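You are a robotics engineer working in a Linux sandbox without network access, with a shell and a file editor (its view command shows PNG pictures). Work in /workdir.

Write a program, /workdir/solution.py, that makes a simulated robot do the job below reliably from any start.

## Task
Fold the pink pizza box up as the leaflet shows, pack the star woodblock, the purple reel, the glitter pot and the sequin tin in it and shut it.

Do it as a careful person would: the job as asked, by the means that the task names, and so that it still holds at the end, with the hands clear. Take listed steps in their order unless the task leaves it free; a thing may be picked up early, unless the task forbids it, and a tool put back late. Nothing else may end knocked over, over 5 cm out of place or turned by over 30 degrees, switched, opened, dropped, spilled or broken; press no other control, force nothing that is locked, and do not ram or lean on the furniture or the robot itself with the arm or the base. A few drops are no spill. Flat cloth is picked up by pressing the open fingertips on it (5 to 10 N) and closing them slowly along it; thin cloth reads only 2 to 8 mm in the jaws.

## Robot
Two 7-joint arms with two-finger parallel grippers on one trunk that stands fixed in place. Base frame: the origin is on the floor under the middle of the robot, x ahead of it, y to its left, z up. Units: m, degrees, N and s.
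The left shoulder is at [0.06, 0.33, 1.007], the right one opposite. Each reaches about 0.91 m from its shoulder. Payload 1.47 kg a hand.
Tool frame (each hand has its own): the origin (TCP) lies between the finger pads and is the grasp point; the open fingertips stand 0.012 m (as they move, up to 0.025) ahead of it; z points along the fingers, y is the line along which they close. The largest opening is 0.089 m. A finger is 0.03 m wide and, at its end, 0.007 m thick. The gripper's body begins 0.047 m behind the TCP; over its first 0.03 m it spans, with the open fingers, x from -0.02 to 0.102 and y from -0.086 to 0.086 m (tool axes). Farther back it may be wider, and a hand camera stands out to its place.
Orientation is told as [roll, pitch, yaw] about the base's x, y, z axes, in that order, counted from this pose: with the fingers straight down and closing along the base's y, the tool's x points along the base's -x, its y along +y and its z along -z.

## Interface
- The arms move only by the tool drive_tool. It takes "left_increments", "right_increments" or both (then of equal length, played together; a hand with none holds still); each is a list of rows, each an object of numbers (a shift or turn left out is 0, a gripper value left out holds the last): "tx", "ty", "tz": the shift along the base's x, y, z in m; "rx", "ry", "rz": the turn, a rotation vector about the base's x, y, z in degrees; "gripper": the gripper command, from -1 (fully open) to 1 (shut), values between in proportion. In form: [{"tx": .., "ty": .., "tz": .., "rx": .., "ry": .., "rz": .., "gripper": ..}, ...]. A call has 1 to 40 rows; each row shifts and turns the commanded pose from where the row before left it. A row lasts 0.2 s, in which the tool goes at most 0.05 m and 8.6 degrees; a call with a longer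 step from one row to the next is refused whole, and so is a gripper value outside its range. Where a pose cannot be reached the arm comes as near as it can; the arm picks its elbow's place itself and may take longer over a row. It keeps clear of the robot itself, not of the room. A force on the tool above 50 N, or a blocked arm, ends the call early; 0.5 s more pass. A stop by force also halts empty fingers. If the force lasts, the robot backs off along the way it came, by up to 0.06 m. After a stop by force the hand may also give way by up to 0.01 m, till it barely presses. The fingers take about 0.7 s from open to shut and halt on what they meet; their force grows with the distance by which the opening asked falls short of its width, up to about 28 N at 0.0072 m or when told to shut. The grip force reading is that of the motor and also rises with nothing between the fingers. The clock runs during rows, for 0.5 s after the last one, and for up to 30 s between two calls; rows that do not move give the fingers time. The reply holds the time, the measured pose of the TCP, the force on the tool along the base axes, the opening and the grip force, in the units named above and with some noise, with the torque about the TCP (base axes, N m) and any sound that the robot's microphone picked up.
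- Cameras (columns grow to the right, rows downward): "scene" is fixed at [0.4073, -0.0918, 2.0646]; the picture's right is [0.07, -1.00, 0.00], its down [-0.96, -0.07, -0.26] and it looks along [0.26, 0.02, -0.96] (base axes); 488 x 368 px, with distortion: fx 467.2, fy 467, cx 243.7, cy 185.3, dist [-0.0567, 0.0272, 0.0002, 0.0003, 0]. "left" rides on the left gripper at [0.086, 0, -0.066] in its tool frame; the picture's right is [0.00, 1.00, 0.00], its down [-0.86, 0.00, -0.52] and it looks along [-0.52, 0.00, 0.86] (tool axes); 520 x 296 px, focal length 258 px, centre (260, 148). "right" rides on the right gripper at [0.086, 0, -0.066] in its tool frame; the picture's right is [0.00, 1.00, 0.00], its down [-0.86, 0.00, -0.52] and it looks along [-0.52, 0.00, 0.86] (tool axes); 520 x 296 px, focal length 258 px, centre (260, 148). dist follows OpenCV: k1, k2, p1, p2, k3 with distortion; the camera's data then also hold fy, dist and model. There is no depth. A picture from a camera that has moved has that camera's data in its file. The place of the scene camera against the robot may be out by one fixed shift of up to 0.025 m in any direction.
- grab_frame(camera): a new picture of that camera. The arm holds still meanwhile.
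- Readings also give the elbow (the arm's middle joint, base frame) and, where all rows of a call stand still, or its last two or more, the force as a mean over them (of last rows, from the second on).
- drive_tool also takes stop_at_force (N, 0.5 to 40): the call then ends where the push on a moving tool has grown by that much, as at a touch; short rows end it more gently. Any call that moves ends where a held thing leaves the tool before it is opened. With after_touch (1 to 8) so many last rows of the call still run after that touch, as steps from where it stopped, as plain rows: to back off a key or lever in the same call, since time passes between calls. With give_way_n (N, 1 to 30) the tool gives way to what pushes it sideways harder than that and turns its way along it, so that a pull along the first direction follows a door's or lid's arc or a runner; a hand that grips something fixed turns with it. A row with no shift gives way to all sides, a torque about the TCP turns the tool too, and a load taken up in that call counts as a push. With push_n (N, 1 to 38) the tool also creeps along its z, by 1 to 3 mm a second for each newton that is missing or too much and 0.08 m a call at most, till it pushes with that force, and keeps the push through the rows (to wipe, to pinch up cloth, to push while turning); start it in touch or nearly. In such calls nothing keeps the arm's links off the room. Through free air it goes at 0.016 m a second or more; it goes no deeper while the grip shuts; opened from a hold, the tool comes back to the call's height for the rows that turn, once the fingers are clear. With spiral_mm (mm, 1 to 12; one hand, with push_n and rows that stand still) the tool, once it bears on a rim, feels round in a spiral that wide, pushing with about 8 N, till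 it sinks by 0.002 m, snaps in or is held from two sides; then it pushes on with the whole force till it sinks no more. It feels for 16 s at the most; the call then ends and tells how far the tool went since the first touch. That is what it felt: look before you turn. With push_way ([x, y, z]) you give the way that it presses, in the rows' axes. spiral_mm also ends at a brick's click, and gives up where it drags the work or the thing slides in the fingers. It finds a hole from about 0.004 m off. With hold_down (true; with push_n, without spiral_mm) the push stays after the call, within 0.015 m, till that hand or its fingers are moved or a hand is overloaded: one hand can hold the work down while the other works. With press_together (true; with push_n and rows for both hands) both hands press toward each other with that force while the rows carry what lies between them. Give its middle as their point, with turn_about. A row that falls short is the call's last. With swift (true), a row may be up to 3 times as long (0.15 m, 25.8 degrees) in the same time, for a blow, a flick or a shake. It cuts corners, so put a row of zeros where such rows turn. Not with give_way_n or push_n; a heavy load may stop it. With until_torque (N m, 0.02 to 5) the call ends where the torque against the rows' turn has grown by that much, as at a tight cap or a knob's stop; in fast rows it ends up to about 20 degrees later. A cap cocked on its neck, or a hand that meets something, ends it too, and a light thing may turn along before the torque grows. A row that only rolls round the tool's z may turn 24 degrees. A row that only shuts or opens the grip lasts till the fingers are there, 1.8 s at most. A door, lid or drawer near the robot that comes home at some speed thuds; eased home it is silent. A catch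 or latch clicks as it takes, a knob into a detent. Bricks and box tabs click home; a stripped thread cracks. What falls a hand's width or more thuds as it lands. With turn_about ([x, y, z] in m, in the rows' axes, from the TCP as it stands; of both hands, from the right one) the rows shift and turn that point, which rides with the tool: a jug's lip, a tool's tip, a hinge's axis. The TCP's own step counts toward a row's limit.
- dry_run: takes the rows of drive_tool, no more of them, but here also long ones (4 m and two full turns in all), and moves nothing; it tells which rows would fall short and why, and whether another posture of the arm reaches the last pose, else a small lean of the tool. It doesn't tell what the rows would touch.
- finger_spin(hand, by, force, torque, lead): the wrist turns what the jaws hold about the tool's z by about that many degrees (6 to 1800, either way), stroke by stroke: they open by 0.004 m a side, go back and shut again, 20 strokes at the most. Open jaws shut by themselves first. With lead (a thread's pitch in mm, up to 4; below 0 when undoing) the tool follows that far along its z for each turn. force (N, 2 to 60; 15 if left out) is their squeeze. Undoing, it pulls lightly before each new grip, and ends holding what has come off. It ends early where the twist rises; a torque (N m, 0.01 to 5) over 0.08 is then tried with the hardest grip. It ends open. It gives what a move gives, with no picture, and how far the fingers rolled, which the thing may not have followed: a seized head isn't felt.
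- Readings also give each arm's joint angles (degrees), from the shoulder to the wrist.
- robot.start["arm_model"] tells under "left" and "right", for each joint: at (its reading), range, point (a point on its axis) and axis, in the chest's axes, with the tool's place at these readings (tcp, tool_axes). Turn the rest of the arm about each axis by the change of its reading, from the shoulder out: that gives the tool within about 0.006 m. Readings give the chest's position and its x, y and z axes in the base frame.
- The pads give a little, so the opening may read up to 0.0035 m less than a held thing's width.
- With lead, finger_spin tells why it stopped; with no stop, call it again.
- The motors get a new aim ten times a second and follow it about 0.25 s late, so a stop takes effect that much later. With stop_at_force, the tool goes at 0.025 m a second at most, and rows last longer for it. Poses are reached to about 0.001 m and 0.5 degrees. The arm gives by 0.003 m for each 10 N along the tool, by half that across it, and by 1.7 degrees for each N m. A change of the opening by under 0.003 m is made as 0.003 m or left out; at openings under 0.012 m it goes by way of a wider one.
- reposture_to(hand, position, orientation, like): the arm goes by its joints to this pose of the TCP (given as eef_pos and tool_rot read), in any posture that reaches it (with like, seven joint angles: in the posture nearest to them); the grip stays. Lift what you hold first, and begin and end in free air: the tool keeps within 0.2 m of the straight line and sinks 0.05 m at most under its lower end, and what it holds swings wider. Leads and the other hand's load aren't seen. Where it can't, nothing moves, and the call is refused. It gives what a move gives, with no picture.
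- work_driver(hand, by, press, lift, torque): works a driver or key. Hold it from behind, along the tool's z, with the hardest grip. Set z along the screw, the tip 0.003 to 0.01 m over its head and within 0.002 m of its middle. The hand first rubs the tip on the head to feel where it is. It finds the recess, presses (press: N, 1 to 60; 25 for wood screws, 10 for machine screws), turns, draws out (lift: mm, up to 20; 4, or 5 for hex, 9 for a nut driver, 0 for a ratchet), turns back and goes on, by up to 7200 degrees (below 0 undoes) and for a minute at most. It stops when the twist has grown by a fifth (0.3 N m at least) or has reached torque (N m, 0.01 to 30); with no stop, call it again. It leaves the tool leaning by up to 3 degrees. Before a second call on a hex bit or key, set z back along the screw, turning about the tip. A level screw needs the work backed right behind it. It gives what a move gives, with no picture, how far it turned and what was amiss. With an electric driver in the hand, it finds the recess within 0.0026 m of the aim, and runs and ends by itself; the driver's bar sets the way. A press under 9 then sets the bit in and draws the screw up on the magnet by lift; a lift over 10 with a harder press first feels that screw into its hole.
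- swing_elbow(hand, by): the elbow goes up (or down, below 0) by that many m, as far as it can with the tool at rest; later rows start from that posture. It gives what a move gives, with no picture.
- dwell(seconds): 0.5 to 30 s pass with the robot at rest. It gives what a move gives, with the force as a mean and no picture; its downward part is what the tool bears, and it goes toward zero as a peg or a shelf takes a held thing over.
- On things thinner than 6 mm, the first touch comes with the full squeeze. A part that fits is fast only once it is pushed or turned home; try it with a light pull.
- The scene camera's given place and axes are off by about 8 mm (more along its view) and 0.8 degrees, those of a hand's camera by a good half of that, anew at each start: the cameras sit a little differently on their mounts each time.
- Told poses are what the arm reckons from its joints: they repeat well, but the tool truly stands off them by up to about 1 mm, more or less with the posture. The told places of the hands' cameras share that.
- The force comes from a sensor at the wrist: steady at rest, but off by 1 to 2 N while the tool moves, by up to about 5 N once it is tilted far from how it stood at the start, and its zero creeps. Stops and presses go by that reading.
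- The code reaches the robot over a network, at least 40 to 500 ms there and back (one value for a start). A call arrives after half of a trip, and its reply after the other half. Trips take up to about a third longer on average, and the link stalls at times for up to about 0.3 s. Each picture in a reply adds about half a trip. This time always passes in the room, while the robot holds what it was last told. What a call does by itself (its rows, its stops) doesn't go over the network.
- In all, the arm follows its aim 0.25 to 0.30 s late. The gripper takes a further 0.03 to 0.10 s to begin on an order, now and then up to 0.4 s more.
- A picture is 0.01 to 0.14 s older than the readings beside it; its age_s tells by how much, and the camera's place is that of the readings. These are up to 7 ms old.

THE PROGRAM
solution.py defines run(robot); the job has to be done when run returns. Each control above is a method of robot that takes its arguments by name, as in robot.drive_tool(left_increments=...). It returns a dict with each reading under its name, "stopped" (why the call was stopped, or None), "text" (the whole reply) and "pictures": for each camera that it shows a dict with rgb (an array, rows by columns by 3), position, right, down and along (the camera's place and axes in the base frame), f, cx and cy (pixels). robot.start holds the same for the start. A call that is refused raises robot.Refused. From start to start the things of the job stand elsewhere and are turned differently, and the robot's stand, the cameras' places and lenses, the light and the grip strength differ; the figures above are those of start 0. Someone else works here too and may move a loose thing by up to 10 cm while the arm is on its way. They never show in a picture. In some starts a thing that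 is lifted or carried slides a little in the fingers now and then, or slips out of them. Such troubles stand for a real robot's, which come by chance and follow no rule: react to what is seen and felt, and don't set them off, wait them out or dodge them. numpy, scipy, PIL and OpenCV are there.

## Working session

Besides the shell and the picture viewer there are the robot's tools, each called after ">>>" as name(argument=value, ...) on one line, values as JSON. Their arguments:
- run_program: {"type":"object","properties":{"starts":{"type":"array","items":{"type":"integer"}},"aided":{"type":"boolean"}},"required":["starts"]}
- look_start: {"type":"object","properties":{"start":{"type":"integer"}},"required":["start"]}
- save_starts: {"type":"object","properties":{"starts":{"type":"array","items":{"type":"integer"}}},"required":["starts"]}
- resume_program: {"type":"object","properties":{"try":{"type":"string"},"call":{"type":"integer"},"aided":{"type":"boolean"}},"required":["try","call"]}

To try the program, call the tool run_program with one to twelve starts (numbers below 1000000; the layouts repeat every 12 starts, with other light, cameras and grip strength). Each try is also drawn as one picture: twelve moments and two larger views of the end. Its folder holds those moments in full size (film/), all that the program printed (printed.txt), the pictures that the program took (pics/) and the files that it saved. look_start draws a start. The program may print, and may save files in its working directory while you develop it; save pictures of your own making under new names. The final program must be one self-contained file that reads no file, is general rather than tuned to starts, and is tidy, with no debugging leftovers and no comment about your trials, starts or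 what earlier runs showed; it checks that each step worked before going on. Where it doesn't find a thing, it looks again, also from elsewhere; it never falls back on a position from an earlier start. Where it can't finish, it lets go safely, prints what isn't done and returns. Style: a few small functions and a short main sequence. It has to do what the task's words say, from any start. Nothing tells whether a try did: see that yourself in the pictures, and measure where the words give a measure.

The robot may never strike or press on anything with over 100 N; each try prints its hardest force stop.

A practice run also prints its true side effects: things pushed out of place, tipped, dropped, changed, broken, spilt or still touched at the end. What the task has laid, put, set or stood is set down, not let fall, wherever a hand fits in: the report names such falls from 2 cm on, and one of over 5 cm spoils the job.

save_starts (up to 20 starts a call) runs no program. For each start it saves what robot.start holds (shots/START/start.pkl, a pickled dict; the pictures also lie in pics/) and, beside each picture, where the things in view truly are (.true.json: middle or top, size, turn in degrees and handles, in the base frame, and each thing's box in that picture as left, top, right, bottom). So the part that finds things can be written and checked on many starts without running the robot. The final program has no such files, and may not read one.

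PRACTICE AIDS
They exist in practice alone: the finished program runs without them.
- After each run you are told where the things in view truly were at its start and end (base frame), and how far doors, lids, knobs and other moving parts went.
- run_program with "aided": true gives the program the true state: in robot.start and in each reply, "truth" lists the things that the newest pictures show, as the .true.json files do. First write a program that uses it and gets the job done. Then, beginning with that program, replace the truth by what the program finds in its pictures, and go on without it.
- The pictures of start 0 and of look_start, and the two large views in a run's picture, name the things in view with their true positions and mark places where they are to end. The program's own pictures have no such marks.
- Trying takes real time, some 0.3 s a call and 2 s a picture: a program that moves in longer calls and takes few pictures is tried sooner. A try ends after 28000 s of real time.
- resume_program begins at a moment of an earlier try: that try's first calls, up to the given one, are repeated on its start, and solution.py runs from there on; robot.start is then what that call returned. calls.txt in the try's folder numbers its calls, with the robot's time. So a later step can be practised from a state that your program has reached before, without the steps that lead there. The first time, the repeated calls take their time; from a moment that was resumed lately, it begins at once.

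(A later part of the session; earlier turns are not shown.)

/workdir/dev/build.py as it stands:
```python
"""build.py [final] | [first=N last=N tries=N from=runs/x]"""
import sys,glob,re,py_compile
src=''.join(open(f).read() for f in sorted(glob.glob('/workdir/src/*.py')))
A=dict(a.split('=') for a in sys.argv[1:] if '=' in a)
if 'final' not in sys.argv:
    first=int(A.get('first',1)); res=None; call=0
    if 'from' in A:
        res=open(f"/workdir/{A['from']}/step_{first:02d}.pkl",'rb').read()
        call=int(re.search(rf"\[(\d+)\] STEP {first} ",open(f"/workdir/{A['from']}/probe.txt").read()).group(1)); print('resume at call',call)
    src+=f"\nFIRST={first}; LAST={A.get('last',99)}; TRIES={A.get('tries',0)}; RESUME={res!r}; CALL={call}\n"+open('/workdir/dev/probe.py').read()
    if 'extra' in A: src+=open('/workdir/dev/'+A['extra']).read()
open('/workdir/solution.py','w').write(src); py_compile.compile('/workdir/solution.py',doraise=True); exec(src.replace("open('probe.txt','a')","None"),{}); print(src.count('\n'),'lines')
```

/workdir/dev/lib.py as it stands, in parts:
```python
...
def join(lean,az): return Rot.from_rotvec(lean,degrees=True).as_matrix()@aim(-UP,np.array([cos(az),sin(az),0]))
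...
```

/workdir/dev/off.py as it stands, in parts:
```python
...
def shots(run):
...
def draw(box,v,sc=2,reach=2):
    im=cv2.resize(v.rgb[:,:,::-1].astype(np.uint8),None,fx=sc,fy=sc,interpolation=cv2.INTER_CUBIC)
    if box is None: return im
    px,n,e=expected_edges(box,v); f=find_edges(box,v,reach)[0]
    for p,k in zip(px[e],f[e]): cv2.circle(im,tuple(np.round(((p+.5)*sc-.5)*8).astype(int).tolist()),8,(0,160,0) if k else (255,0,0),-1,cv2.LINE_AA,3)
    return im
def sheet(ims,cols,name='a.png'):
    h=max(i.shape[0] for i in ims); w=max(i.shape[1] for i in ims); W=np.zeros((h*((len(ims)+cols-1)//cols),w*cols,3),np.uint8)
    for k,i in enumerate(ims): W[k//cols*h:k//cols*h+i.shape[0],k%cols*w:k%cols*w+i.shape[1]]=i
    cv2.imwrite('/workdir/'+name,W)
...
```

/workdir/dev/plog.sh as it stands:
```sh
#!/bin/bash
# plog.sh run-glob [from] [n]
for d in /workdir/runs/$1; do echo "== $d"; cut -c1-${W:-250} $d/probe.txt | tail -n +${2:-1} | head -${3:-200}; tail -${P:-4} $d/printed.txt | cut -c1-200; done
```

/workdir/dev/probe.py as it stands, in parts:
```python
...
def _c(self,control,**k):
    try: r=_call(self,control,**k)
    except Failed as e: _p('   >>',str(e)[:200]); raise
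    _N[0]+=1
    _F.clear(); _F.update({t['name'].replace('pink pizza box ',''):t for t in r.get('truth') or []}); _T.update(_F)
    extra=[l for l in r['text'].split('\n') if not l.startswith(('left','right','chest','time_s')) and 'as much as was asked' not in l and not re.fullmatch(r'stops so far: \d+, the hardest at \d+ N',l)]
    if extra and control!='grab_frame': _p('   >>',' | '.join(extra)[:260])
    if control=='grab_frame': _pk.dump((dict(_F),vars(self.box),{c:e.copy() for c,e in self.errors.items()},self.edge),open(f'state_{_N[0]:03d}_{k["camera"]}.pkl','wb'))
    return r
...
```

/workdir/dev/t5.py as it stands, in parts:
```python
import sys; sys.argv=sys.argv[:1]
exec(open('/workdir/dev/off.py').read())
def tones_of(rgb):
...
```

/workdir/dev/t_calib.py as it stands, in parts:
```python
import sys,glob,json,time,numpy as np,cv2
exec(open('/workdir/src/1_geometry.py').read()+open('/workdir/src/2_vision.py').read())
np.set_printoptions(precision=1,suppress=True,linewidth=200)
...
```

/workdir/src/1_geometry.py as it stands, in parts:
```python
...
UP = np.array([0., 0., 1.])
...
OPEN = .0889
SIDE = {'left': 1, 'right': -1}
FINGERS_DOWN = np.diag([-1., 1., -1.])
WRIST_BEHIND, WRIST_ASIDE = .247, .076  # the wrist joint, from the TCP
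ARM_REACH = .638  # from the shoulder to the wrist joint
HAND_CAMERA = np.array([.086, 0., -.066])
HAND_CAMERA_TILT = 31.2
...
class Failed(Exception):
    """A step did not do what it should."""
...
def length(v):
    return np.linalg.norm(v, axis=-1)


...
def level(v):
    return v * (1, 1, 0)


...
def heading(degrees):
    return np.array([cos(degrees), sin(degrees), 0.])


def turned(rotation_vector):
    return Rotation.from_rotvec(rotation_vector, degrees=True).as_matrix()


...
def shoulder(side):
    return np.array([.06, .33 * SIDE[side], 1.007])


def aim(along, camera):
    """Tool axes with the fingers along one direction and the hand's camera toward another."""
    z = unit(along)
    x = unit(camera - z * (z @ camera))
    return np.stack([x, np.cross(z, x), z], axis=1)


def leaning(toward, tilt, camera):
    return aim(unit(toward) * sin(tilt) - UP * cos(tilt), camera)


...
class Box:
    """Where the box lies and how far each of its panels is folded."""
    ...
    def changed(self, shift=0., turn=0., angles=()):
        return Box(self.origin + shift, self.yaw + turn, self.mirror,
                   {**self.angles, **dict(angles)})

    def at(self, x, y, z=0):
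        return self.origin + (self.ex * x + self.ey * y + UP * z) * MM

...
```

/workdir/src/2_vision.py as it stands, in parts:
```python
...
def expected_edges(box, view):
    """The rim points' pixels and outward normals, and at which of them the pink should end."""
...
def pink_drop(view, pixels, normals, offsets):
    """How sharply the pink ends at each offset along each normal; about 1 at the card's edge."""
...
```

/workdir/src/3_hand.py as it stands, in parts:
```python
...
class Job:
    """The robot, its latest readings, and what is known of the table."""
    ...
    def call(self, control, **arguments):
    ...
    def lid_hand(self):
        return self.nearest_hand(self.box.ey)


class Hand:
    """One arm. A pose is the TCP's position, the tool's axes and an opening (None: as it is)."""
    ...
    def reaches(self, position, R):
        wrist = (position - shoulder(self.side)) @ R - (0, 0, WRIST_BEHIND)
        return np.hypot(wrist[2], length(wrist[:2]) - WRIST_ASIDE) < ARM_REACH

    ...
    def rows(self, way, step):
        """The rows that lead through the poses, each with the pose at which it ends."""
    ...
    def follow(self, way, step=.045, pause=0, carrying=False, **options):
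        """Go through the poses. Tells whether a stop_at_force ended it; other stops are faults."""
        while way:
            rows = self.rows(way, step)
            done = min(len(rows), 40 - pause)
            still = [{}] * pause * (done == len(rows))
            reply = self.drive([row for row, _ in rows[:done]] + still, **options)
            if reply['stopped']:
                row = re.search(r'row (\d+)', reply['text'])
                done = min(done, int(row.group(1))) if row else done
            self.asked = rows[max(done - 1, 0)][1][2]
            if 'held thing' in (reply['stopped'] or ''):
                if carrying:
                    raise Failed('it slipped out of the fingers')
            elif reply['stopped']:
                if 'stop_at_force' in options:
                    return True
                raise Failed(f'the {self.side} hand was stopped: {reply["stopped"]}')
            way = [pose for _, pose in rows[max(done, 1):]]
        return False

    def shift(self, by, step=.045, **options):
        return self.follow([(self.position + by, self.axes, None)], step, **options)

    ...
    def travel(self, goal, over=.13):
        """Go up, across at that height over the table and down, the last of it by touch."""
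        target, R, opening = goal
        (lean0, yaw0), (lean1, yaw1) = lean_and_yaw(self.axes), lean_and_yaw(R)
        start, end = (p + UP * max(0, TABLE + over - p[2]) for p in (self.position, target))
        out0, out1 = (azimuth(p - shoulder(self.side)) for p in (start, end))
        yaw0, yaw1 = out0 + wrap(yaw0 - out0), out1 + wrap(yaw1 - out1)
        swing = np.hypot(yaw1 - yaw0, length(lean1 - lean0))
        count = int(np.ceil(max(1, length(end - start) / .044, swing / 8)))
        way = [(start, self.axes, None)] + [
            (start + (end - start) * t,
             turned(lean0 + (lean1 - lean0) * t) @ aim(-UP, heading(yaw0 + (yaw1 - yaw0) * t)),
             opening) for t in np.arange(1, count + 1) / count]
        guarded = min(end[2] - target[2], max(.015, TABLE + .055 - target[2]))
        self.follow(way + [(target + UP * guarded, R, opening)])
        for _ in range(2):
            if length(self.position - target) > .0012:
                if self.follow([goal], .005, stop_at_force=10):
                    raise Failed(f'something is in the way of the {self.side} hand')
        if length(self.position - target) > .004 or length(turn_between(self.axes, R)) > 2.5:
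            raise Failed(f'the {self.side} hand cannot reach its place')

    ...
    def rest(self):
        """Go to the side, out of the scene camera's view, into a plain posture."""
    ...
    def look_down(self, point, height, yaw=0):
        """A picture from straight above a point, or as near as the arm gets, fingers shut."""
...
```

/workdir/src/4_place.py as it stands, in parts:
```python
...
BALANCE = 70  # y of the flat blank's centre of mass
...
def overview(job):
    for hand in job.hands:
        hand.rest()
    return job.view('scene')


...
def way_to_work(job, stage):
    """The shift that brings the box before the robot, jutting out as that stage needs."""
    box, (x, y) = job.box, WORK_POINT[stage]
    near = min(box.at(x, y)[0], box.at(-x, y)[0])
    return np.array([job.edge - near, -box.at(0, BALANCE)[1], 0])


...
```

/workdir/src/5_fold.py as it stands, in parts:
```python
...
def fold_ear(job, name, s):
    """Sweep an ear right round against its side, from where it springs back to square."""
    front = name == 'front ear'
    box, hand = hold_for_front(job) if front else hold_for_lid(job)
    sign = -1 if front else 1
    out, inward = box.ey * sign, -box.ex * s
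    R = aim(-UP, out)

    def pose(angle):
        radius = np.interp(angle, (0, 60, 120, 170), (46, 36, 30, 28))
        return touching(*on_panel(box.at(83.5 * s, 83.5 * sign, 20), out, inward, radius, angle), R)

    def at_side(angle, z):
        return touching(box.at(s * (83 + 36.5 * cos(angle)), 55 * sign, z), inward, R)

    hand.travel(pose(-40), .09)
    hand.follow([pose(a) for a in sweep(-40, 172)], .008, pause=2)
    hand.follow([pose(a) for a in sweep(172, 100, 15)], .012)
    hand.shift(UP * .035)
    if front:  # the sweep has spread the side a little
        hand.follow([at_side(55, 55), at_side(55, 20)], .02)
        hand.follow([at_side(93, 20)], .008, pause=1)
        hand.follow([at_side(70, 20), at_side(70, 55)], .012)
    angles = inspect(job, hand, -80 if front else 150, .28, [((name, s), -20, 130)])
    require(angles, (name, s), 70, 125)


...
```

```bash
cd /workdir && W=230 P=0 dev/plog.sh '041_start7'
```

```text
== /workdir/runs/041_start7
[0] STEP 1 finding the blank [] t=0
[21]   calibrate q0.90 [ 597.8 -261.5] 173.2 err [1.8 0.5 0.2] 
[21] STEP 2 bringing the blank to the edge [] t=37
[31]   pick glitter pot left [729.8  67.8] yaw -21 tilt 20 w 0.0367
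[36]   carried to [779.5 191. ]
[94]   calibrate q0.89 [568.1  66.4] 176.6 err [ 0.1  0.4 -0.4] 
[94] STEP 3 making room [False] t=175
[103]   pick purple reel right [ 911.7 -151.9] yaw 12 tilt 50 w 0.05
[108]   carried to [ 788.9 -223. ]
[119]   pick star woodblock right [ 821.  -129.9] yaw 53 tilt 25 w 0.0357
[124]   carried to [ 707.9 -259. ]
[127] STEP 4 folding the first side [1] t=233
[136]   inspect q0.89 [570.2  65.9] 176.4 err [0.2 0.9 0.4] 
[149]   inspect q0.79 [571.1  66.1] 176.9 err [ 0.1  0.1 -0.1] Rs=88/86 Rfe=-11/-11 Rbe=-10/-11
[153] STEP 5 making room [False] t=311
[156] STEP 6 turning the blank [np.float64(0.0)] t=315
[160]   inspect q0.90 [564.4  68.5] 177.0 err [ 0.4  0.5 -0. ] Rs=86/86 Rfe=-12/-11 Rbe=-11/-11
[169] STEP 7 folding the second side [-1] t=344
[178]   inspect q0.93 [566.8 -69. ] 0.7 err [ 0.8  1.  -0.3] Rs=88/86 Rfe=-10/-11 Rbe=-11/-11
[190]   inspect q0.80 [567.6 -69.5] 0.2 err [0.6 1.5 0.2] Ls=87/86 Lfe=-11/-11 Lbe=-11/-11 Rs=88/86 Rfe=-11/-11 Rbe=-12/-11
[194] STEP 8 folding the front ears ['front ear', -1] t=420
[223]   inspect q0.87 [527.2 -69.5] -1.9 err [0.2 1.5 0.1] Ls=88/86 Lfe=-10/-11 Lbe=-12/-11 Rs=87/86 Rfe=-11/-11 Rbe=-12/-11
[234]   inspect q0.82 [527.2 -69.8] -1.9 err [0.2 1.2 0.1] Ls=88/86 Lfe=94/87 Lbe=-12/-11 Rs=87/86 Rfe=-11/-11 Rbe=-12/-11
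[234] STEP 9 folding the front ears ['front ear', 1] t=504
[246]   inspect q0.82 [527.1 -69.6] -1.9 err [0.1 1.4 0.1] Ls=88/86 Lfe=94/87 Lbe=-12/-11 Rs=87/86 Rfe=88/86 Rbe=-12/-11
[246] STEP 10 raising the front wall [] t=533
[256]   inspect q0.72 [527.1 -68.3] -2.0 err [0.1 1.7 0. ] fw=49/51 top=51/48 Ls=88/86 Lfe=98/87 Lbe=-12/-11 Rs=87/86 Rfe=91/86 Rbe=-12/-11
[256] STEP 11 locking the front wall [] t=561
[271]    >> heard: click, click
[278]   inspect q0.73 [526.5 -68.6] -2.4 err [ 0.5  0.4 -0.4] fw=88/89 top=82/82 in=97/96 Ls=89/88 Lfe=89/90 Lbe=-12/-11 Rs=89/88 Rfe=89/90 Rbe=-11/-11
[282] STEP 12 folding the back ears ['back ear', -1] t=612
[311]   inspect q0.78 [560.2 -68.1] -1.0 err [0.2 0.9 0. ] fw=89/89 top=82/82 in=97/96 Ls=89/88 Lfe=89/89 Lbe=-11/-11 Rs=89/88 Rfe=89/89 Rbe=-11/-11
[320]   inspect q0.74 [559.9 -68.4] -1.0 err [-0.1  0.6 -0. ] fw=89/89 top=82/82 in=97/96 Ls=89/88 Lfe=89/89 Lbe=93/91 Rs=89/88 Rfe=89/89 Rbe=-12/-11
[320] STEP 13 folding the back ears ['back ear', 1] t=695
[329]   inspect q0.73 [560.  -68.5] -1.1 err [-0.   0.5 -0.1] fw=89/89 top=82/82 in=97/96 Ls=89/88 Lfe=89/89 Lbe=93/91 Rs=89/88 Rfe=89/89 Rbe=94/91
[329] STEP 14 raising the back wall [] t=718
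[339]   inspect q0.71 [560.7 -68.4] -0.9 err [0.7 0.6 0.1] fw=89/89 top=82/82 in=97/96 bw=34/33 Ls=89/88 Lfe=89/89 Lbe=92/91 Rs=89/88 Rfe=89/89 Rbe=93/91
[339] STEP 15 folding the wings and the flap [-1] t=744
[352]   inspect q0.72 [560.6 -68.8] -1.0 err [0.6 1.2 0. ] fw=89/89 top=82/82 in=97/96 bw=34/33 Ls=89/88 Lfe=89/89 Lbe=91/91 Lw=52 Rs=89/88 Rfe=89/89 Rbe=93/91
[352] STEP 16 folding the wings and the flap [1] t=771
[364]   inspect q0.71 [560.5 -68.9] -0.9 err [0.5 1.1 0.1] fw=89/89 top=82/82 in=97/96 bw=34/33 Ls=89/88 Lfe=89/89 Lbe=92/91 Lw=53 Rs=89/88 Rfe=89 Rbe=93/91 Rw=54
[364] STEP 17 folding the wings and the flap [0] t=796
[377]   inspect q0.70 [560.6 -68.5] -0.8 err [0.6 1.5 0.2] fw=89/89 top=82/82 in=97/96 bw=34/33 flap=52 Ls=89/88 Lfe=89/89 Lbe=92/91 Lw=52 Rs=89/88 Rfe=89/89 Rbe=94/91 Rw=52
[377] STEP 18 creasing the wings and the flap [] t=819
[384]   inspect q0.68 [554.4 -73.1] -1.2 err [ 0.4  0.9 -0.2] fw=89/89 top=82/82 in=97/96 bw=33/32 flap=52 Ls=89/88 Lfe=89/90 Lbe=92/91 Lw=53/50 Rs=89/88 Rfe=89/90 Rbe=93 Rw=52
[416]   inspect q0.75 [549.7 -78.5] -1.0 err [ 0.7  1.5 -0. ] fw=89 top=82/82 in=97 bw=28/27 flap=59/57 Ls=89/88 Lfe=89 Lbe=92/90 Lw=93/93 Rs=89/88 Rfe=89 Rbe=92/91 Rw=87/84
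[416] STEP 19 packing the star woodblock ['star woodblock'] t=897
[422]   inspect q0.69 [549.7 -79.4] -0.9 err [0.7 0.6 0.1] fw=89/89 top=82/82 in=97/96 bw=29/27 flap=57 Ls=89/88 Lfe=89/90 Lbe=91/90 Lw=96/93 Rs=89/88 Rfe=89/90 Rbe=92 Rw=87
[432]   pick star woodblock right [ 705.  -258.5] yaw 6 tilt 5 w 0.0357
[437]   carried to [ 581.1 -119.9]
[443] STEP 20 packing the purple reel ['purple reel'] t=941
[450]   inspect q0.73 [550.1 -79.2] -0.9 err [ 0.1 -0.2  0.1] fw=89/89 top=82/82 in=97/96 bw=30/27 flap=54 Ls=89/88 Lfe=89/90 Lbe=91/90 Lw=97/93 Rs=89/88 Rfe=89/90 Rbe=92 Rw=88
[459]   pick purple reel right [ 784.7 -222.5] yaw 8 tilt 5 w 0.05
[461]    >> stopped in row 10 (right hand): the held thing left the tool; the commanded pose is now the measured one
[461] !!!! it slipped out of the fingers [[23.9, 36.5, -3.5, 92.4, 0.2, 46.1, 18.9]]
[469]   inspect q0.71 [550.2 -79.3] -0.9 err [ 0.2 -0.3  0.1] fw=89/89 top=82/82 in=97/96 bw=30/27 flap=53 Ls=89/88 Lfe=89/90 Lbe=91/90 Lw=97/93 Rs=89/88 Rfe=89/90 Rbe=92 Rw=88
[479]   pick purple reel right [ 688.3 -141.9] yaw 17 tilt 5 w 0.05
[484]   carried to [582.6 -51.8]
[489] STEP 21 packing the glitter pot ['glitter pot'] t=1015
[496]   inspect q0.70 [550.5 -79.2] -0.9 err [ 0.5 -0.2  0.1] fw=89/89 top=82/82 in=97/96 bw=30/27 flap=53 Ls=89/88 Lfe=89/90 Lbe=91/90 Lw=97/93 Rs=89/88 Rfe=89/90 Rbe=92 Rw=88
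[506]   pick glitter pot left [784.1 188.8] yaw -11 tilt 20 w 0.0367
[511]   carried to [ 520.  -112.7]
[517] STEP 22 packing the sequin tin ['sequin tin'] t=1064
[524]   inspect q0.72 [550.5 -79.4] -0.9 err [ 0.5 -0.4  0.1] fw=89/89 top=82/82 in=97/96 bw=30/27 flap=52 Ls=89/88 Lfe=89 Lbe=91/90 Lw=97/93 Rs=89/88 Rfe=89 Rbe=92/91 Rw=89
[533]   pick sequin tin right [ 778.7 -336.5] yaw -45 tilt 5 w 0.0353
[538]   carried to [521.  -46.9]
[543] STEP 23 shutting the box [] t=1109
[547]   inspect q0.70 [550.2 -79.5] -0.9 err [ 0.2 -0.5  0.1] fw=89/89 top=82/82 in=97/96 bw=29/27 flap=52 Ls=89/88 Lfe=89 Lbe=91/90 Lw=96/93 Rs=89/88 Rfe=89 Rbe=92/91 Rw=87
[578]   inspect q0.88 [553.  -79.3] -1.0 err [-0.  -0.3  0. ] fw=89/89 top=82/85 in=97/96 bw=85/87 lid=93/93 flap=85/84 Ls=89/89 Lfe=89 Lbe=91/89 Lw=96/92 Rs=89 Rfe=89 Rbe=92 Rw=87/87
```

```bash
cd /workdir && python3 - <<'EOF'
import sys; sys.argv=sys.argv[:1]
exec(open('/workdir/dev/off.py').read())
V=shots('041_start2'); W=shots('041_start0')
def true_box(v):
    return v.box
sheet([draw(None,V[241],1.5),draw(V[241].box.changed(angles={('front ear',-1):13}),V[241],1.5),draw(V[241].box.changed(angles={('front ear',-1):89}),V[241],1.5),draw(None,W[264],1.5)],2)
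for v in (V[241],W[264]):
    def support(angle):
        pixels, normals, expected = expected_edges(v.box.changed(angles={('front ear',-1): angle}), v)
        drop = pink_drop(v, pixels, normals, np.array([-1., 0., 1.])).max(axis=1)
        return np.sum(drop.clip(0, 1)[expected] - .25)
    print(np.array([support(a) for a in range(-20,131,6)])-support(50))
EOF
sed -n 105,128p runs/041_start2/calls.txt
```

```text
[ 0.6  0.5  0.3  0.7 -2.5  1.3  2.9  1.5  0.8  0.7  0.6  0.2 -0.3 -0.4 -0.6 -0.5  0.5  1.2 -1.  -0.9  0.5 -0.3 -1.2 -1.6 -1.5 -1.5]
[-0.7 -0.6 -0.3 -1.6 -4.9 -0.6  1.8  0.7  0.7  0.2  0.1  0.  -0.3 -0.3 -0.1 -0.8 -1.   0.1 -0.3 -0.2 -0.6 -1.7 -2.9 -2.9 -3.1 -2.7]
105 168.5 s drive_tool
106 170.4 s drive_tool
107 171.5 s drive_tool
108 174.9 s drive_tool
109 175.9 s drive_tool
110 176.8 s drive_tool
111 176.9 s grab_frame
112 181.7 s drive_tool
113 184.7 s drive_tool
114 185.6 s drive_tool
115 186.5 s drive_tool
116 187.3 s drive_tool
117 188.2 s drive_tool
118 189.0 s drive_tool
119 189.9 s drive_tool
120 190.8 s drive_tool
121 191.6 s drive_tool
122 192.5 s drive_tool
123 218.1 s dwell
124 218.9 s drive_tool
125 223.4 s drive_tool
126 224.2 s drive_tool
127 224.3 s grab_frame
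128 225.7 s drive_tool
```

View /workdir/a.png

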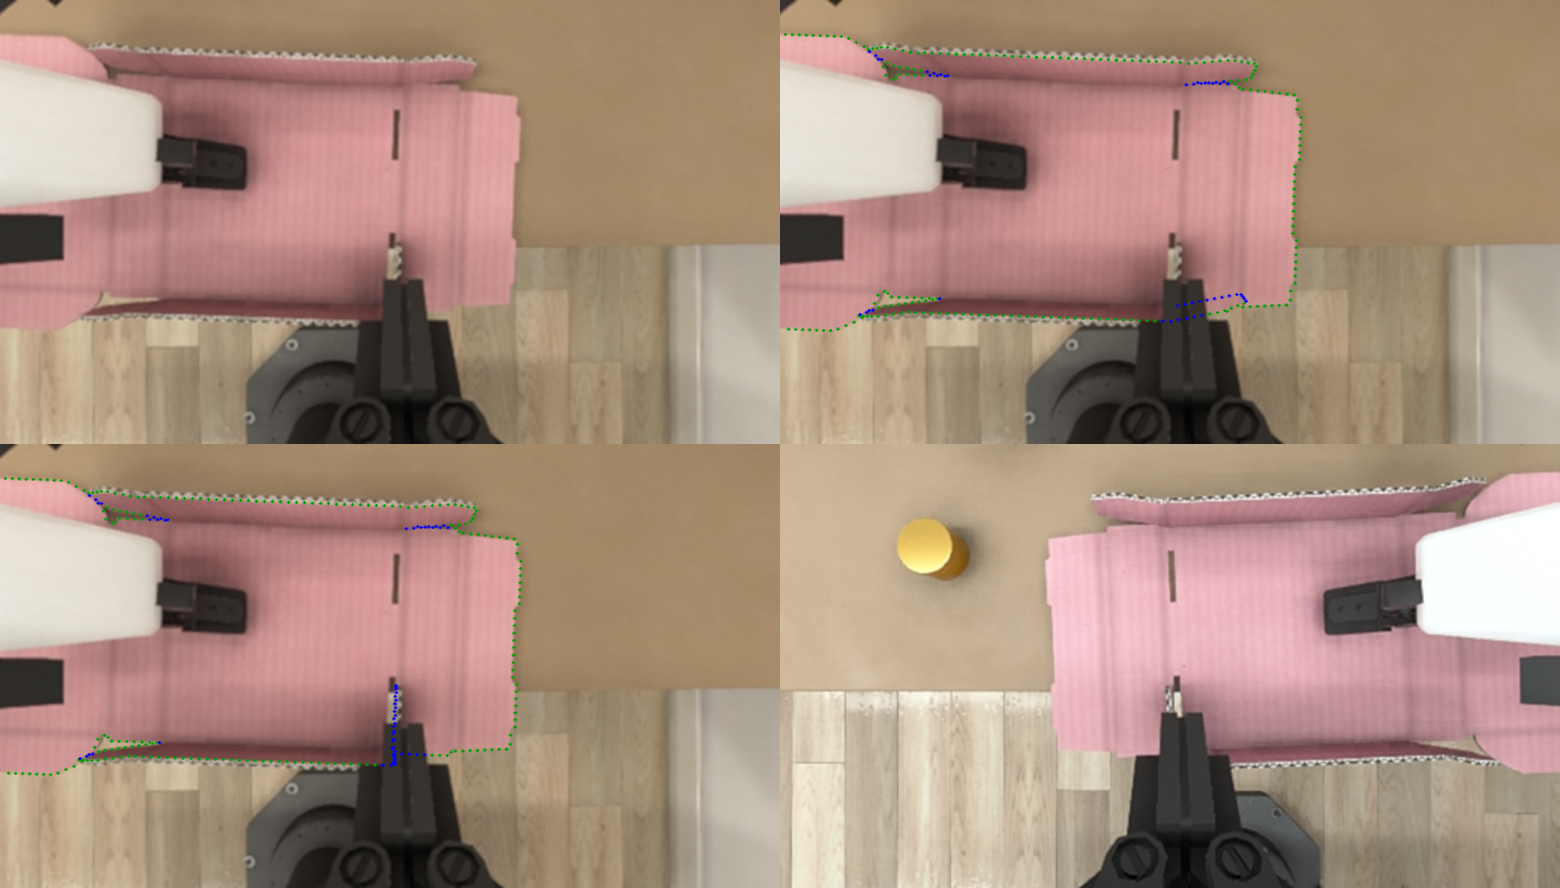

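View /workdir/runs/041_start2/film.png

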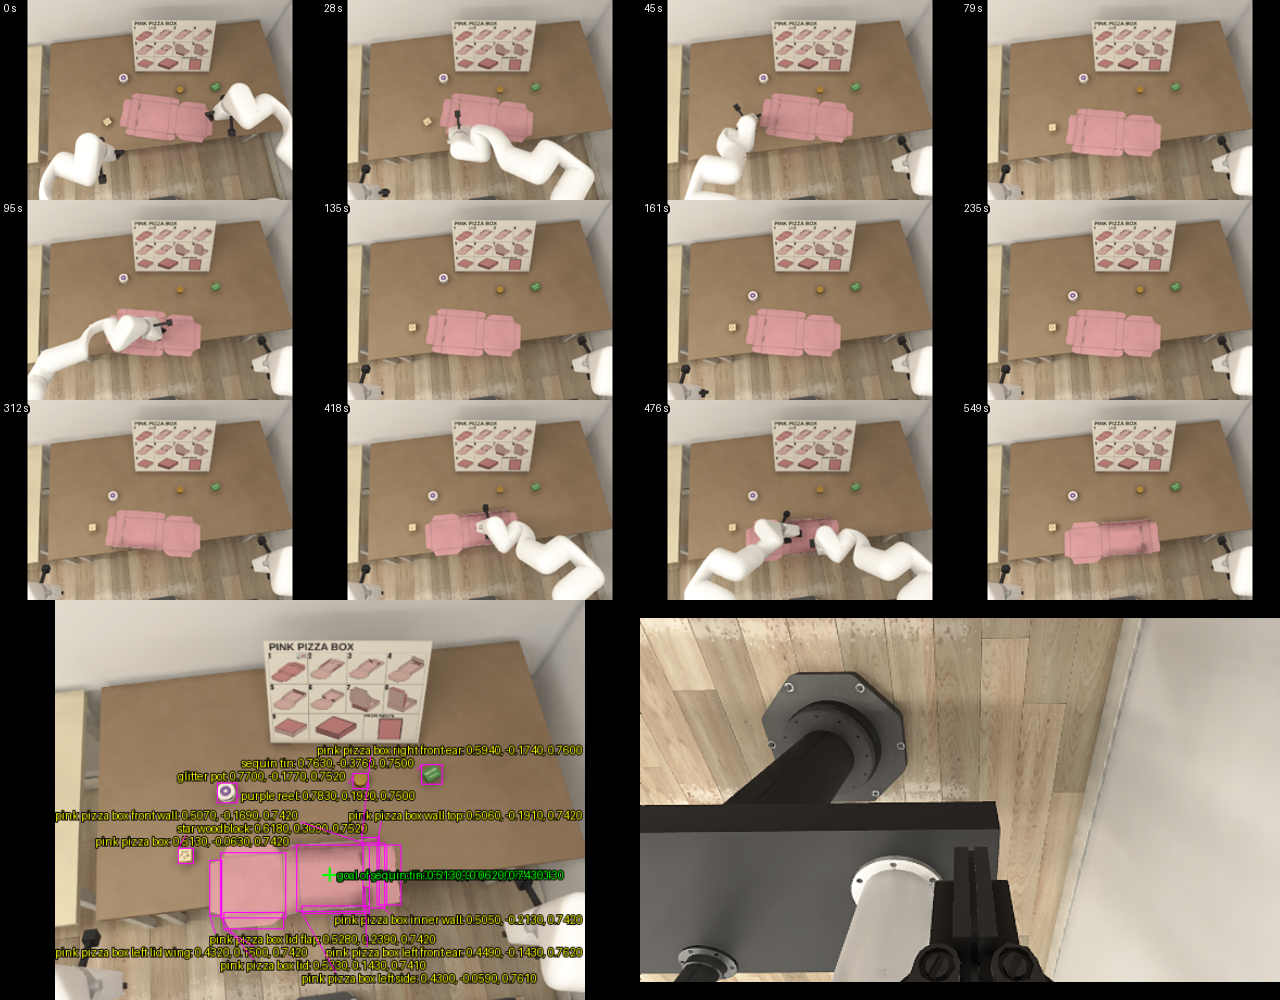

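```bash
cd /workdir && sed -n 140,157p runs/041_start2/calls.txt | tr '\n' ';'; echo; ls runs/041_start2/film; cat dev/kin.py; python3 dev/off.py '041_start2' 111,127,144,156 1.2 o
```

```text
140 248.1 s drive_tool;141 248.9 s drive_tool;142 249.8 s drive_tool;143 250.7 s drive_tool;144 250.8 s grab_frame;145 255.5 s drive_tool;146 258.5 s drive_tool;147 263.9 s drive_tool;148 265.2 s drive_tool;149 266.4 s drive_tool;150 267.7 s drive_tool;151 269.0 s drive_tool;152 294.6 s dwell;153 296.7 s drive_tool;154 300.9 s drive_tool;155 301.8 s drive_tool;156 301.9 s grab_frame;157 303.8 s drive_tool;
00_0s.png
01_28s.png
02_45s.png
03_79s.png
04_95s.png
05_135s.png
06_161s.png
07_235s.png
08_312s.png
09_418s.png
10_476s.png
11_549s.png
import numpy as np, pickle
from scipy.spatial.transform import Rotation as Rot
from scipy.optimize import least_squares
S=pickle.load(open('/workdir/shots/0/start.pkl','rb'))
M=S['arm_model']; CH=np.array([0,0,1.007])
def rod(a,t):
    K=np.array([[0,-a[2],a[1]],[a[2],0,-a[0]],[-a[1],a[0],0]]); return np.eye(3)+np.sin(t)*K+(1-np.cos(t))*K@K
def fk(h,q,all=False):
    m=M[h]; R=np.eye(3); t=np.zeros(3); pts=[]
    for i in range(7):
        a=np.array(m['axis'][i]); a=a/np.linalg.norm(a); p=np.array(m['point'][i])
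        pts.append(R@p+t+CH)
        r=rod(a,np.radians(q[i]-m['at'][i])); t=t+R@(p-r@p); R=R@r
    P=R@np.array(m['tcp'])+t+CH; A=R@np.array(m['tool_axes']).T
    return (P,A,np.array(pts)) if all else (P,A)
def ik(h,p,R,q0=None):
    m=M[h]; rg=np.array(m['range'])
    q0=np.clip(np.array(m['at'] if q0 is None else q0,float),rg[:,0]+1,rg[:,1]-1)
    lo,hi=rg[:,0].copy(),rg[:,1].copy(); lo[6]=-720; hi[6]=720
    def f(q):
        P,A=fk(h,q); return np.r_[(P-p)*1000,Rot.from_matrix(A@R.T).as_rotvec(degrees=True)*3,(q-q0)*.003]
    s=least_squares(f,q0,bounds=(lo,hi),max_nfev=60); q=s.x; q[6]=(q[6]+180)%360-180
    return q,np.linalg.norm(s.fun[:6])
R0=np.diag([-1.,1,-1])
def Rof(rpy): return Rot.from_euler('xyz',rpy,degrees=True).as_matrix()@R0
if __name__=='__main__':
    print(fk('right',[19.4, 40.1, -14.4, 71.9, 9.7, 69.1, -175.2]))
    for h in ('left','right'):
        for yaw in (0,90,180,-90):
            print(h,yaw,*[np.round(x,1) for x in ik(h,np.array([.6,0,.77]),Rof([0,0,yaw]))])
    for tilt in (0,10,20,30,40,50,60,70):
        for r in np.arange(.66,.92,.004):
            q,e=ik('right',np.array([.06+r,-.33,.755]),Rof([0,-tilt,0]),[0,60,0,60,0,40,0])
            if e>.7: break
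            ql=q
        print(tilt,round(r-.004,3),np.round(ql))
[111, 127, 144, 156]
```

View /workdir/a.png

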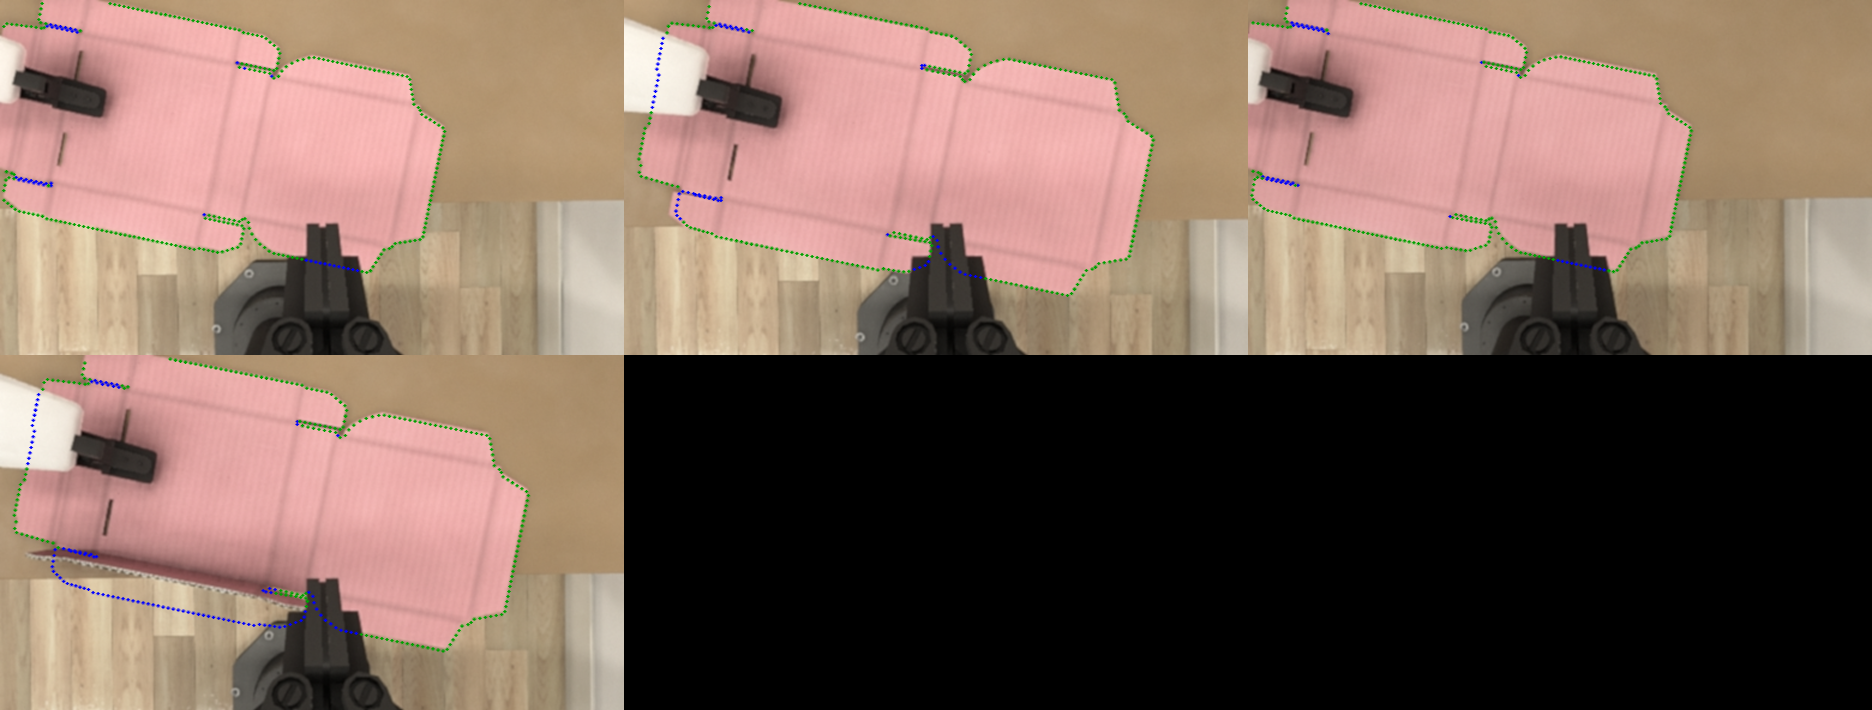

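```bash
cd /workdir && python3 - <<'EOF'
p='/workdir/dev/probe.py'; s=open(p).read()
s=s.replace('''    _N[0]+=1
''','''    _N[0]+=1
    print(f'#### [{_N[0]}]',control,{a:(len(b) if a.endswith('increments') else b) for a,b in k.items()},'\\n'+r['text'],file=open('texts.txt','a'))
''')
open(p,'w').write(s)
EOF
python3 dev/build.py tries=1 first=4 last=4 from=runs/041_start2
```

```text
resume at call 102
1413 lines
```

>>> resume_program(try="041_start2", call=102, aided=true)

```text
start 2: the program ran to its end; ended at 236 s after 32 calls; force stops 0; side effects: none; picture: runs/042_start2/film.png
truly, at the start (base frame, m): pink pizza box middle [0.643, -0.013, 0.741], turned 165.0 degrees; star woodblock middle [0.639, 0.229, 0.752], turned 118.0 degrees; pink pizza box inside top [0.643, -0.014, 0.743], turned 165.0 degrees; purple reel middle [0.882, 0.126, 0.75], turned 174.0 degrees; glitter pot middle [0.77, -0.177, 0.752], turned 107.0 degrees; sequin tin middle [0.763, -0.376, 0.75], turned -67.0 degrees; pink pizza box lid flap middle [0.564, -0.304, 0.741], turned to 0.0 degrees (shut 90.0, open 0.0); pink pizza box lid middle [0.589, -0.212, 0.741], turned to 0.0 degrees (shut 90.0, open 0.0); pink pizza box right lid wing middle [0.5, -0.19, 0.741], turned to 0.0 degrees (shut 90.0, open 0.0); pink pizza box left lid wing middle [0.677, -0.238, 0.741], turned to 0.0 degrees (shut 90.0, open 0.0); pink pizza box right front ear middle [0.575, 0.117, 0.741], turned to 0.0 degrees (shut 90.0, open 0.0); pink pizza box back wall middle [0.616, -0.115, 0.741], turned to -0.0 degrees (shut 90.0, open 0.0); pink pizza box right back ear middle [0.519, -0.088, 0.741], turned to 0.0 degrees (shut 90.0, open 0.0); pink pizza box right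 side middle [0.546, 0.014, 0.741], turned to 0.0 degrees (shut 90.0, open 0.0); pink pizza box left back ear middle [0.713, -0.14, 0.741], turned to 0.0 degrees (shut 90.0, open 0.0); pink pizza box inner wall middle [0.683, 0.132, 0.741], turned to 0.0 degrees (shut 90.0, open 0.0)
truly, at the end (base frame, m): pink pizza box middle [0.566, 0.068, 0.742], turned 168.0 degrees; star woodblock middle [0.618, 0.309, 0.752], turned 88.0 degrees; pink pizza box inside top [0.565, 0.067, 0.743], turned 168.0 degrees; purple reel middle [0.783, 0.192, 0.75], turned 177.0 degrees; glitter pot middle [0.77, -0.177, 0.752], turned 107.0 degrees; sequin tin middle [0.763, -0.376, 0.75], turned -67.0 degrees; pink pizza box lid flap middle [0.503, -0.228, 0.741], turned to 0.0 degrees (shut 90.0, open 0.0); pink pizza box right front ear middle [0.49, 0.193, 0.742], turned to 0.0 degrees (shut 90.0, open 0.0); pink pizza box right lid wing middle [0.433, -0.117, 0.742], turned to 0.0 degrees (shut 90.0, open 0.0); pink pizza box inner wall middle [0.597, 0.215, 0.742], turned to -0.0 degrees (shut 90.0, open 0.0); pink pizza box lid middle [0.523, -0.134, 0.741], turned to 0.0 degrees (shut 90.0, open 0.0); pink pizza box wall top middle [0.592, 0.194, 0.742], turned to -0.0 degrees (shut 90.0, open 0.0); pink pizza box right side middle [0.467, 0.089, 0.742], turned to 0.0 degrees (shut 90.0, open 0.0); pink pizza box front wall middle [0.588, 0.172, 0.742], turned to 0.0 degrees (shut 90.0, open 0.0)
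truly, parts that move: pink pizza box lid flap turns from 90 (shut) to 0 (open) degrees: 0 at the start, 0 to 0 on the way, 0 at the end; pink pizza box lid turns from 90 (shut) to 0 (open) degrees: 0 at the start, 0 to 0 on the way, 0 at the end; pink pizza box right lid wing turns from 90 (shut) to 0 (open) degrees: 0 at the start, 0 to 0 on the way, 0 at the end; pink pizza box left lid wing turns from 90 (shut) to 0 (open) degrees: 0 at the start, 0 to 0 on the way, 0 at the end; pink pizza box right front ear turns from 90 (shut) to 0 (open) degrees: 0 at the start, 0 to 0 on the way, 0 at the end; pink pizza box back wall turns from 90 (shut) to 0 (open) degrees: -0 at the start, -0 to -0 on the way, -0 at the end; pink pizza box right back ear turns from 90 (shut) to 0 (open) degrees: 0 at the start, 0 to 0 on the way, 0 at the end; pink pizza box right side turns from 90 (shut) to 0 (open) degrees: 0 at the start, 0 to 0 on the way, 0 at the end
folding the first side: ('side', 1) stands at -1 degrees
Not done: folding the first side, and what comes after it.
```

```bash
cd /workdir; dev/plog.sh '042*'; awk '/#### \[11[2-5]\]/{p=1} /#### \[116\]/{p=0} p' runs/042*/texts.txt | grep -v "^left\|^chest" | cut -c1-400
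```

```text
== /workdir/runs/042_start2
[102] STEP 4 folding the first side [1] t=161
[112]   inspect q0.86 [569.6  66.2] 167.9 err [-1.4  0.2 -0.1] 
[128]   inspect q0.81 [569.7  66.4] 168.0 err [-1.3 -0.6 -0. ] Rs=-1/0 Rfe=-2/0 Rbe=-7/0
[128] !!!! ('side', 1) stands at -1 degrees [[10.1, 38.2, 0.6, 102.1, 47.4, 50.8, -36.2], [-36.3, -12.7, 72.5, 136.2, -16.3, 23.7, 51.9]]
folding the first side: ('side', 1) stands at -1 degrees
Not done: folding the first side, and what comes after it.
#### [112] grab_frame {'camera': 'right'} 
taken
#### [113] drive_tool {'right_increments': 16} 
time_s: 181.9
right_eef_pos: [0.4276, 0.0609, 0.7956]
right_tool_rot: [-47.8, 0.3, 78.2]
right_ft_force: [-0.3, 0.1, 0.4]
right_ft_torque: [0.0, 0.0, 0.0]
right_opening: 0.036
right_finger_force: 0.0
right_joint angles: [-53.0, -64.7, 113.2, 126.7, 27.5, 18.6, 155.7]
right_elbow: [-0.066, -0.0821, 1.1139]
right joints allow a turn about the tool's z of: [30.0, -360.0]
#### [114] drive_tool {'right_increments': 10, 'stop_at_force': 10} 
time_s: 185.8
right_eef_pos: [0.4281, 0.0607, 0.7494]
right_tool_rot: [-47.8, -0.1, 77.7]
right_ft_force: [-0.2, 0.0, 0.5]
right_ft_torque: [0.02, 0.04, 0.01]
right_opening: 0.036
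right_finger_force: 0.1
right_joint angles: [-52.5, -77.6, 115.6, 122.2, 49.6, 21.3, 144.9]
right_elbow: [-0.0801, -0.0699, 1.047]
right joints allow a turn about the tool's z of: [0.0, 0.0]
#### [115] drive_tool {'right_increments': 24} 
time_s: 186.6
right_eef_pos: [0.4297, 0.0599, 0.7489]
right_tool_rot: [-47.8, -0.1, 77.7]
right_ft_force: [-0.2, 0.1, 0.4]
right_ft_torque: [0.01, 0.02, 0.0]
right_opening: 0.036
right_finger_force: 0.0
right_joint angles: [-52.8, -77.6, 115.8, 122.2, 49.7, 21.0, 144.6]
right_elbow: [-0.078, -0.0699, 1.048]
right hand out of reach, approached as far as the arm can: row 1 (row 1: the arm would meet the robot's body; short by 0.006 m and 0.0 degrees)
right joints allow a turn about the tool's z of: [10.0, 0.0]
```

```bash
cd /workdir && python3 - <<'EOF'
p='/workdir/dev/probe.py'; s=open(p).read()
s=s.replace("if not l.startswith(('left','right','chest','time_s'))","if not re.match(r'(left|right)(_| joints allow)|chest|time_s',l)")
open(p,'w').write(s)

p='/workdir/src/3_hand.py'; s=open(p).read()
s=s.replace('''            if reply['stopped']:
                row = re.search(r'row (\\d+)', reply['text'])
                done = min(done, int(row.group(1))) if row else done
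            self.asked = rows[max(done - 1, 0)][1][2]
            if 'held thing' in (reply['stopped'] or ''):
                if carrying:
                    raise Failed('it slipped out of the fingers')
            elif reply['stopped']:
                if 'stop_at_force' in options:
                    return True
                raise Failed(f'the {self.side} hand was stopped: {reply["stopped"]}')
            way = [pose for _, pose in rows[max(done, 1):]]
        return False
''','''            if reply['stopped']:
                row = re.search(r'row (\\d+)', reply['text'])
                done = min(done, int(row.group(1))) if row else done
            self.asked = rows[max(done - 1, 0)][1][2]
            if 'held thing' in (reply['stopped'] or ''):
                if carrying:
                    raise Failed('it slipped out of the fingers')
            elif reply['stopped']:
                if 'stop_at_force' in options:
                    return True
                raise Failed(f'the {self.side} hand was stopped: {reply["stopped"]}')
            elif 'out of reach' in reply['text'] and length(self.position - rows[done - 1][1][0]) > .01:
                raise Failed(f'the {self.side} hand cannot go all its way')
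            way = [pose for _, pose in rows[max(done, 1):]]
        return False
''')
s=s.replace('''        self.follow(way + [(target + UP * guarded, R, opening)])
''','''        self.follow(way + [(target + UP * guarded, R, opening)])
        if length(level(np.array(self.job.reading[self.side + '_elbow']))) < ELBOW_ROOM:
            self.job.call('swing_elbow', hand=self.side, by=.2)
''')
open(p,'w').write(s)
p='/workdir/src/1_geometry.py'; s=open(p).read()
s=s.replace('''HAND_CAMERA = np''','''ELBOW_ROOM = .2  # nearer to the robot's middle, the elbow may come against the trunk
HAND_CAMERA = np''')
open(p,'w').write(s)
p='/workdir/src/5_fold.py'; s=open(p).read()
s=s.replace('''    R = aim(-UP, out)

    def pose(angle):
        radius''','''    upright = hand.reaches(box.at(130 * s, 120 * sign, 45), aim(-UP, out))
    R = leaning(-inward, 0 if upright else 13, out)

    def pose(angle):
        radius''')
s=s.replace("inspect(job, hand, -80 if front else 150, .28, [((name, s), -20, 130)])","inspect(job, hand, 150 * sign, .28, [((name, s), -20, 130)])")
open(p,'w').write(s)
EOF
cat > dev/dry.py <<'EOF'
import sys; sys.argv=sys.argv[:1]
exec(open('/workdir/dev/off.py').read())
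class Rob:
    class Refused(Exception): pass
    def __init__(s):
        s.start={'text':'','stopped':None}; s.far={}
        for h in SIDE: s.put(h,np.array([.3,.42*SIDE[h],.98]),aim(-UP,heading(0))); s.start[h+'_opening']=0.; s.start[h+'_ft_force']=[0,0,0]; s.start[h+'_elbow']=[0,.33,1.3]
    def put(s,h,p,R):
        s.start[h+'_eef_pos']=p; s.start[h+'_tool_rot']=Rotation.from_matrix(R@FINGERS_DOWN).as_euler('xyz',degrees=True)
        w=(p-shoulder(h))@R-(0,0,WRIST_BEHIND); d=np.hypot(w[2],length(w[:2])-WRIST_ASIDE)
        a=s.far.get(h,(9,0)); s.far[h]=(min(a[0],d),max(a[1],d))
    def drive_tool(s,**k):
        for h in SIDE:
            for r in k.get(h+'_increments',[]):
                H=job.hands[list(SIDE).index(h)]
                s.put(h,H.position+[r.get(a,0) for a in ('tx','ty','tz')],turned([r.get(a,0) for a in ('rx','ry','rz')])@H.axes)
                if 'gripper' in r: s.start[h+'_opening']=max((1-r['gripper'])/2*OPEN,.003)
        return s.start
    def reposture_to(s,hand,position,**k): s.put(hand,np.array(position),aim(-UP,heading(0))); return s.start
    def dwell(s,**k): return s.start
    def grab_frame(s,**k): return s.start
Job.view=lambda s,c:None
Hand.touch_down=lambda s,d=0:s.shift(-UP*.012)
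def inspect(job,hand,y=BALANCE,height=.3,folds=()):
    f=dict(job.robot.far); hand.look_down(job.box.at(0,y)-(.02,0,0),height); job.robot.far=f
    return {**job.box.angles,'lid':92,'back wall':88}
def find_box(job): overview(job)
def require(*a): pass
def bring(job,stage): job.box=job.box.changed(way_to_work(job,stage))
for edge in (.45,.48,.531,.57):
    job=Job(Rob()); job.edge=edge; job.box=Box(np.array([.6,0,0]),180,1); out=[]
    def go(f,*a):
        job.robot.far={}
        try: f(job,*a)
        except Failed as e: out.append('!'+str(e)[:12])
        out.append(f"{f.__name__}{a[-1] if a and isinstance(a[-1],int) else ''}:"+'/'.join(f"{h[0]}{v[1]*1000:.0f}" for h,v in job.robot.far.items()))
    go(fold_side,1); go(turn_round,job.front_hand,0); job.box=Box(job.box.origin,0,1); go(fold_side,-1)
    for s in (-1,1): go(fold_ear,'front ear',s)
    go(raise_front); go(lock_front); job.lid_hand.rest()
    for s in (-1,1): go(fold_ear,'back ear',s)
    go(raise_back); job.box.angles['back wall']=33
    for s in (-1,1,0): go(start_crease,s)
    go(finish_creases); job.box.angles.update({'back wall':28}); go(shut)
    print(edge,*out)
EOF
python3 dev/dry.py
```

```text
0.45 fold_side1:r412/l437 !the blank di turn_round0:l615/r284 fold_side-1:r437/l412 fold_ear-1:l427/r345 fold_ear1:r507 raise_front:r316 !the tabs did lock_front:r442 fold_ear-1:r434/l458 fold_ear1:l596 raise_back:l463 start_crease-1:l331 start_crease1:l519 start_crease0:l515 finish_creases:l487/r500 shut:r451/l513
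0.48 fold_side1:r433/l465 !the blank di turn_round0:l639/r284 fold_side-1:r465/l433 fold_ear-1:l453/r372 fold_ear1:r535 raise_front:r344 !the tabs did lock_front:r469 fold_ear-1:r463/l482 fold_ear1:l623 raise_back:l483 start_crease-1:l354 start_crease1:l548 start_crease0:l538 finish_creases:l517/r525 shut:r478/l537
0.531 fold_side1:r470/l514 !the blank di turn_round0:l681/r284 fold_side-1:r514/l470 fold_ear-1:l499/r418 fold_ear1:r583 raise_front:r394 !the tabs did lock_front:r516 fold_ear-1:r511/l524 fold_ear1:l615 raise_back:l520 start_crease-1:l405 start_crease1:l597 start_crease0:l580 finish_creases:l567/r568 shut:r524/l579
0.57 fold_side1:r499/l551 !the blank di turn_round0:l713/r284 fold_side-1:r551/l499 fold_ear-1:l534/r455 fold_ear1:r620 raise_front:r432 !the tabs did lock_front:r553 fold_ear-1:r549/l557 fold_ear1:l650 raise_back:l550 start_crease-1:l444 start_crease1:l635 start_crease0:l613 finish_creases:l606/r602 shut:r560/l612
```

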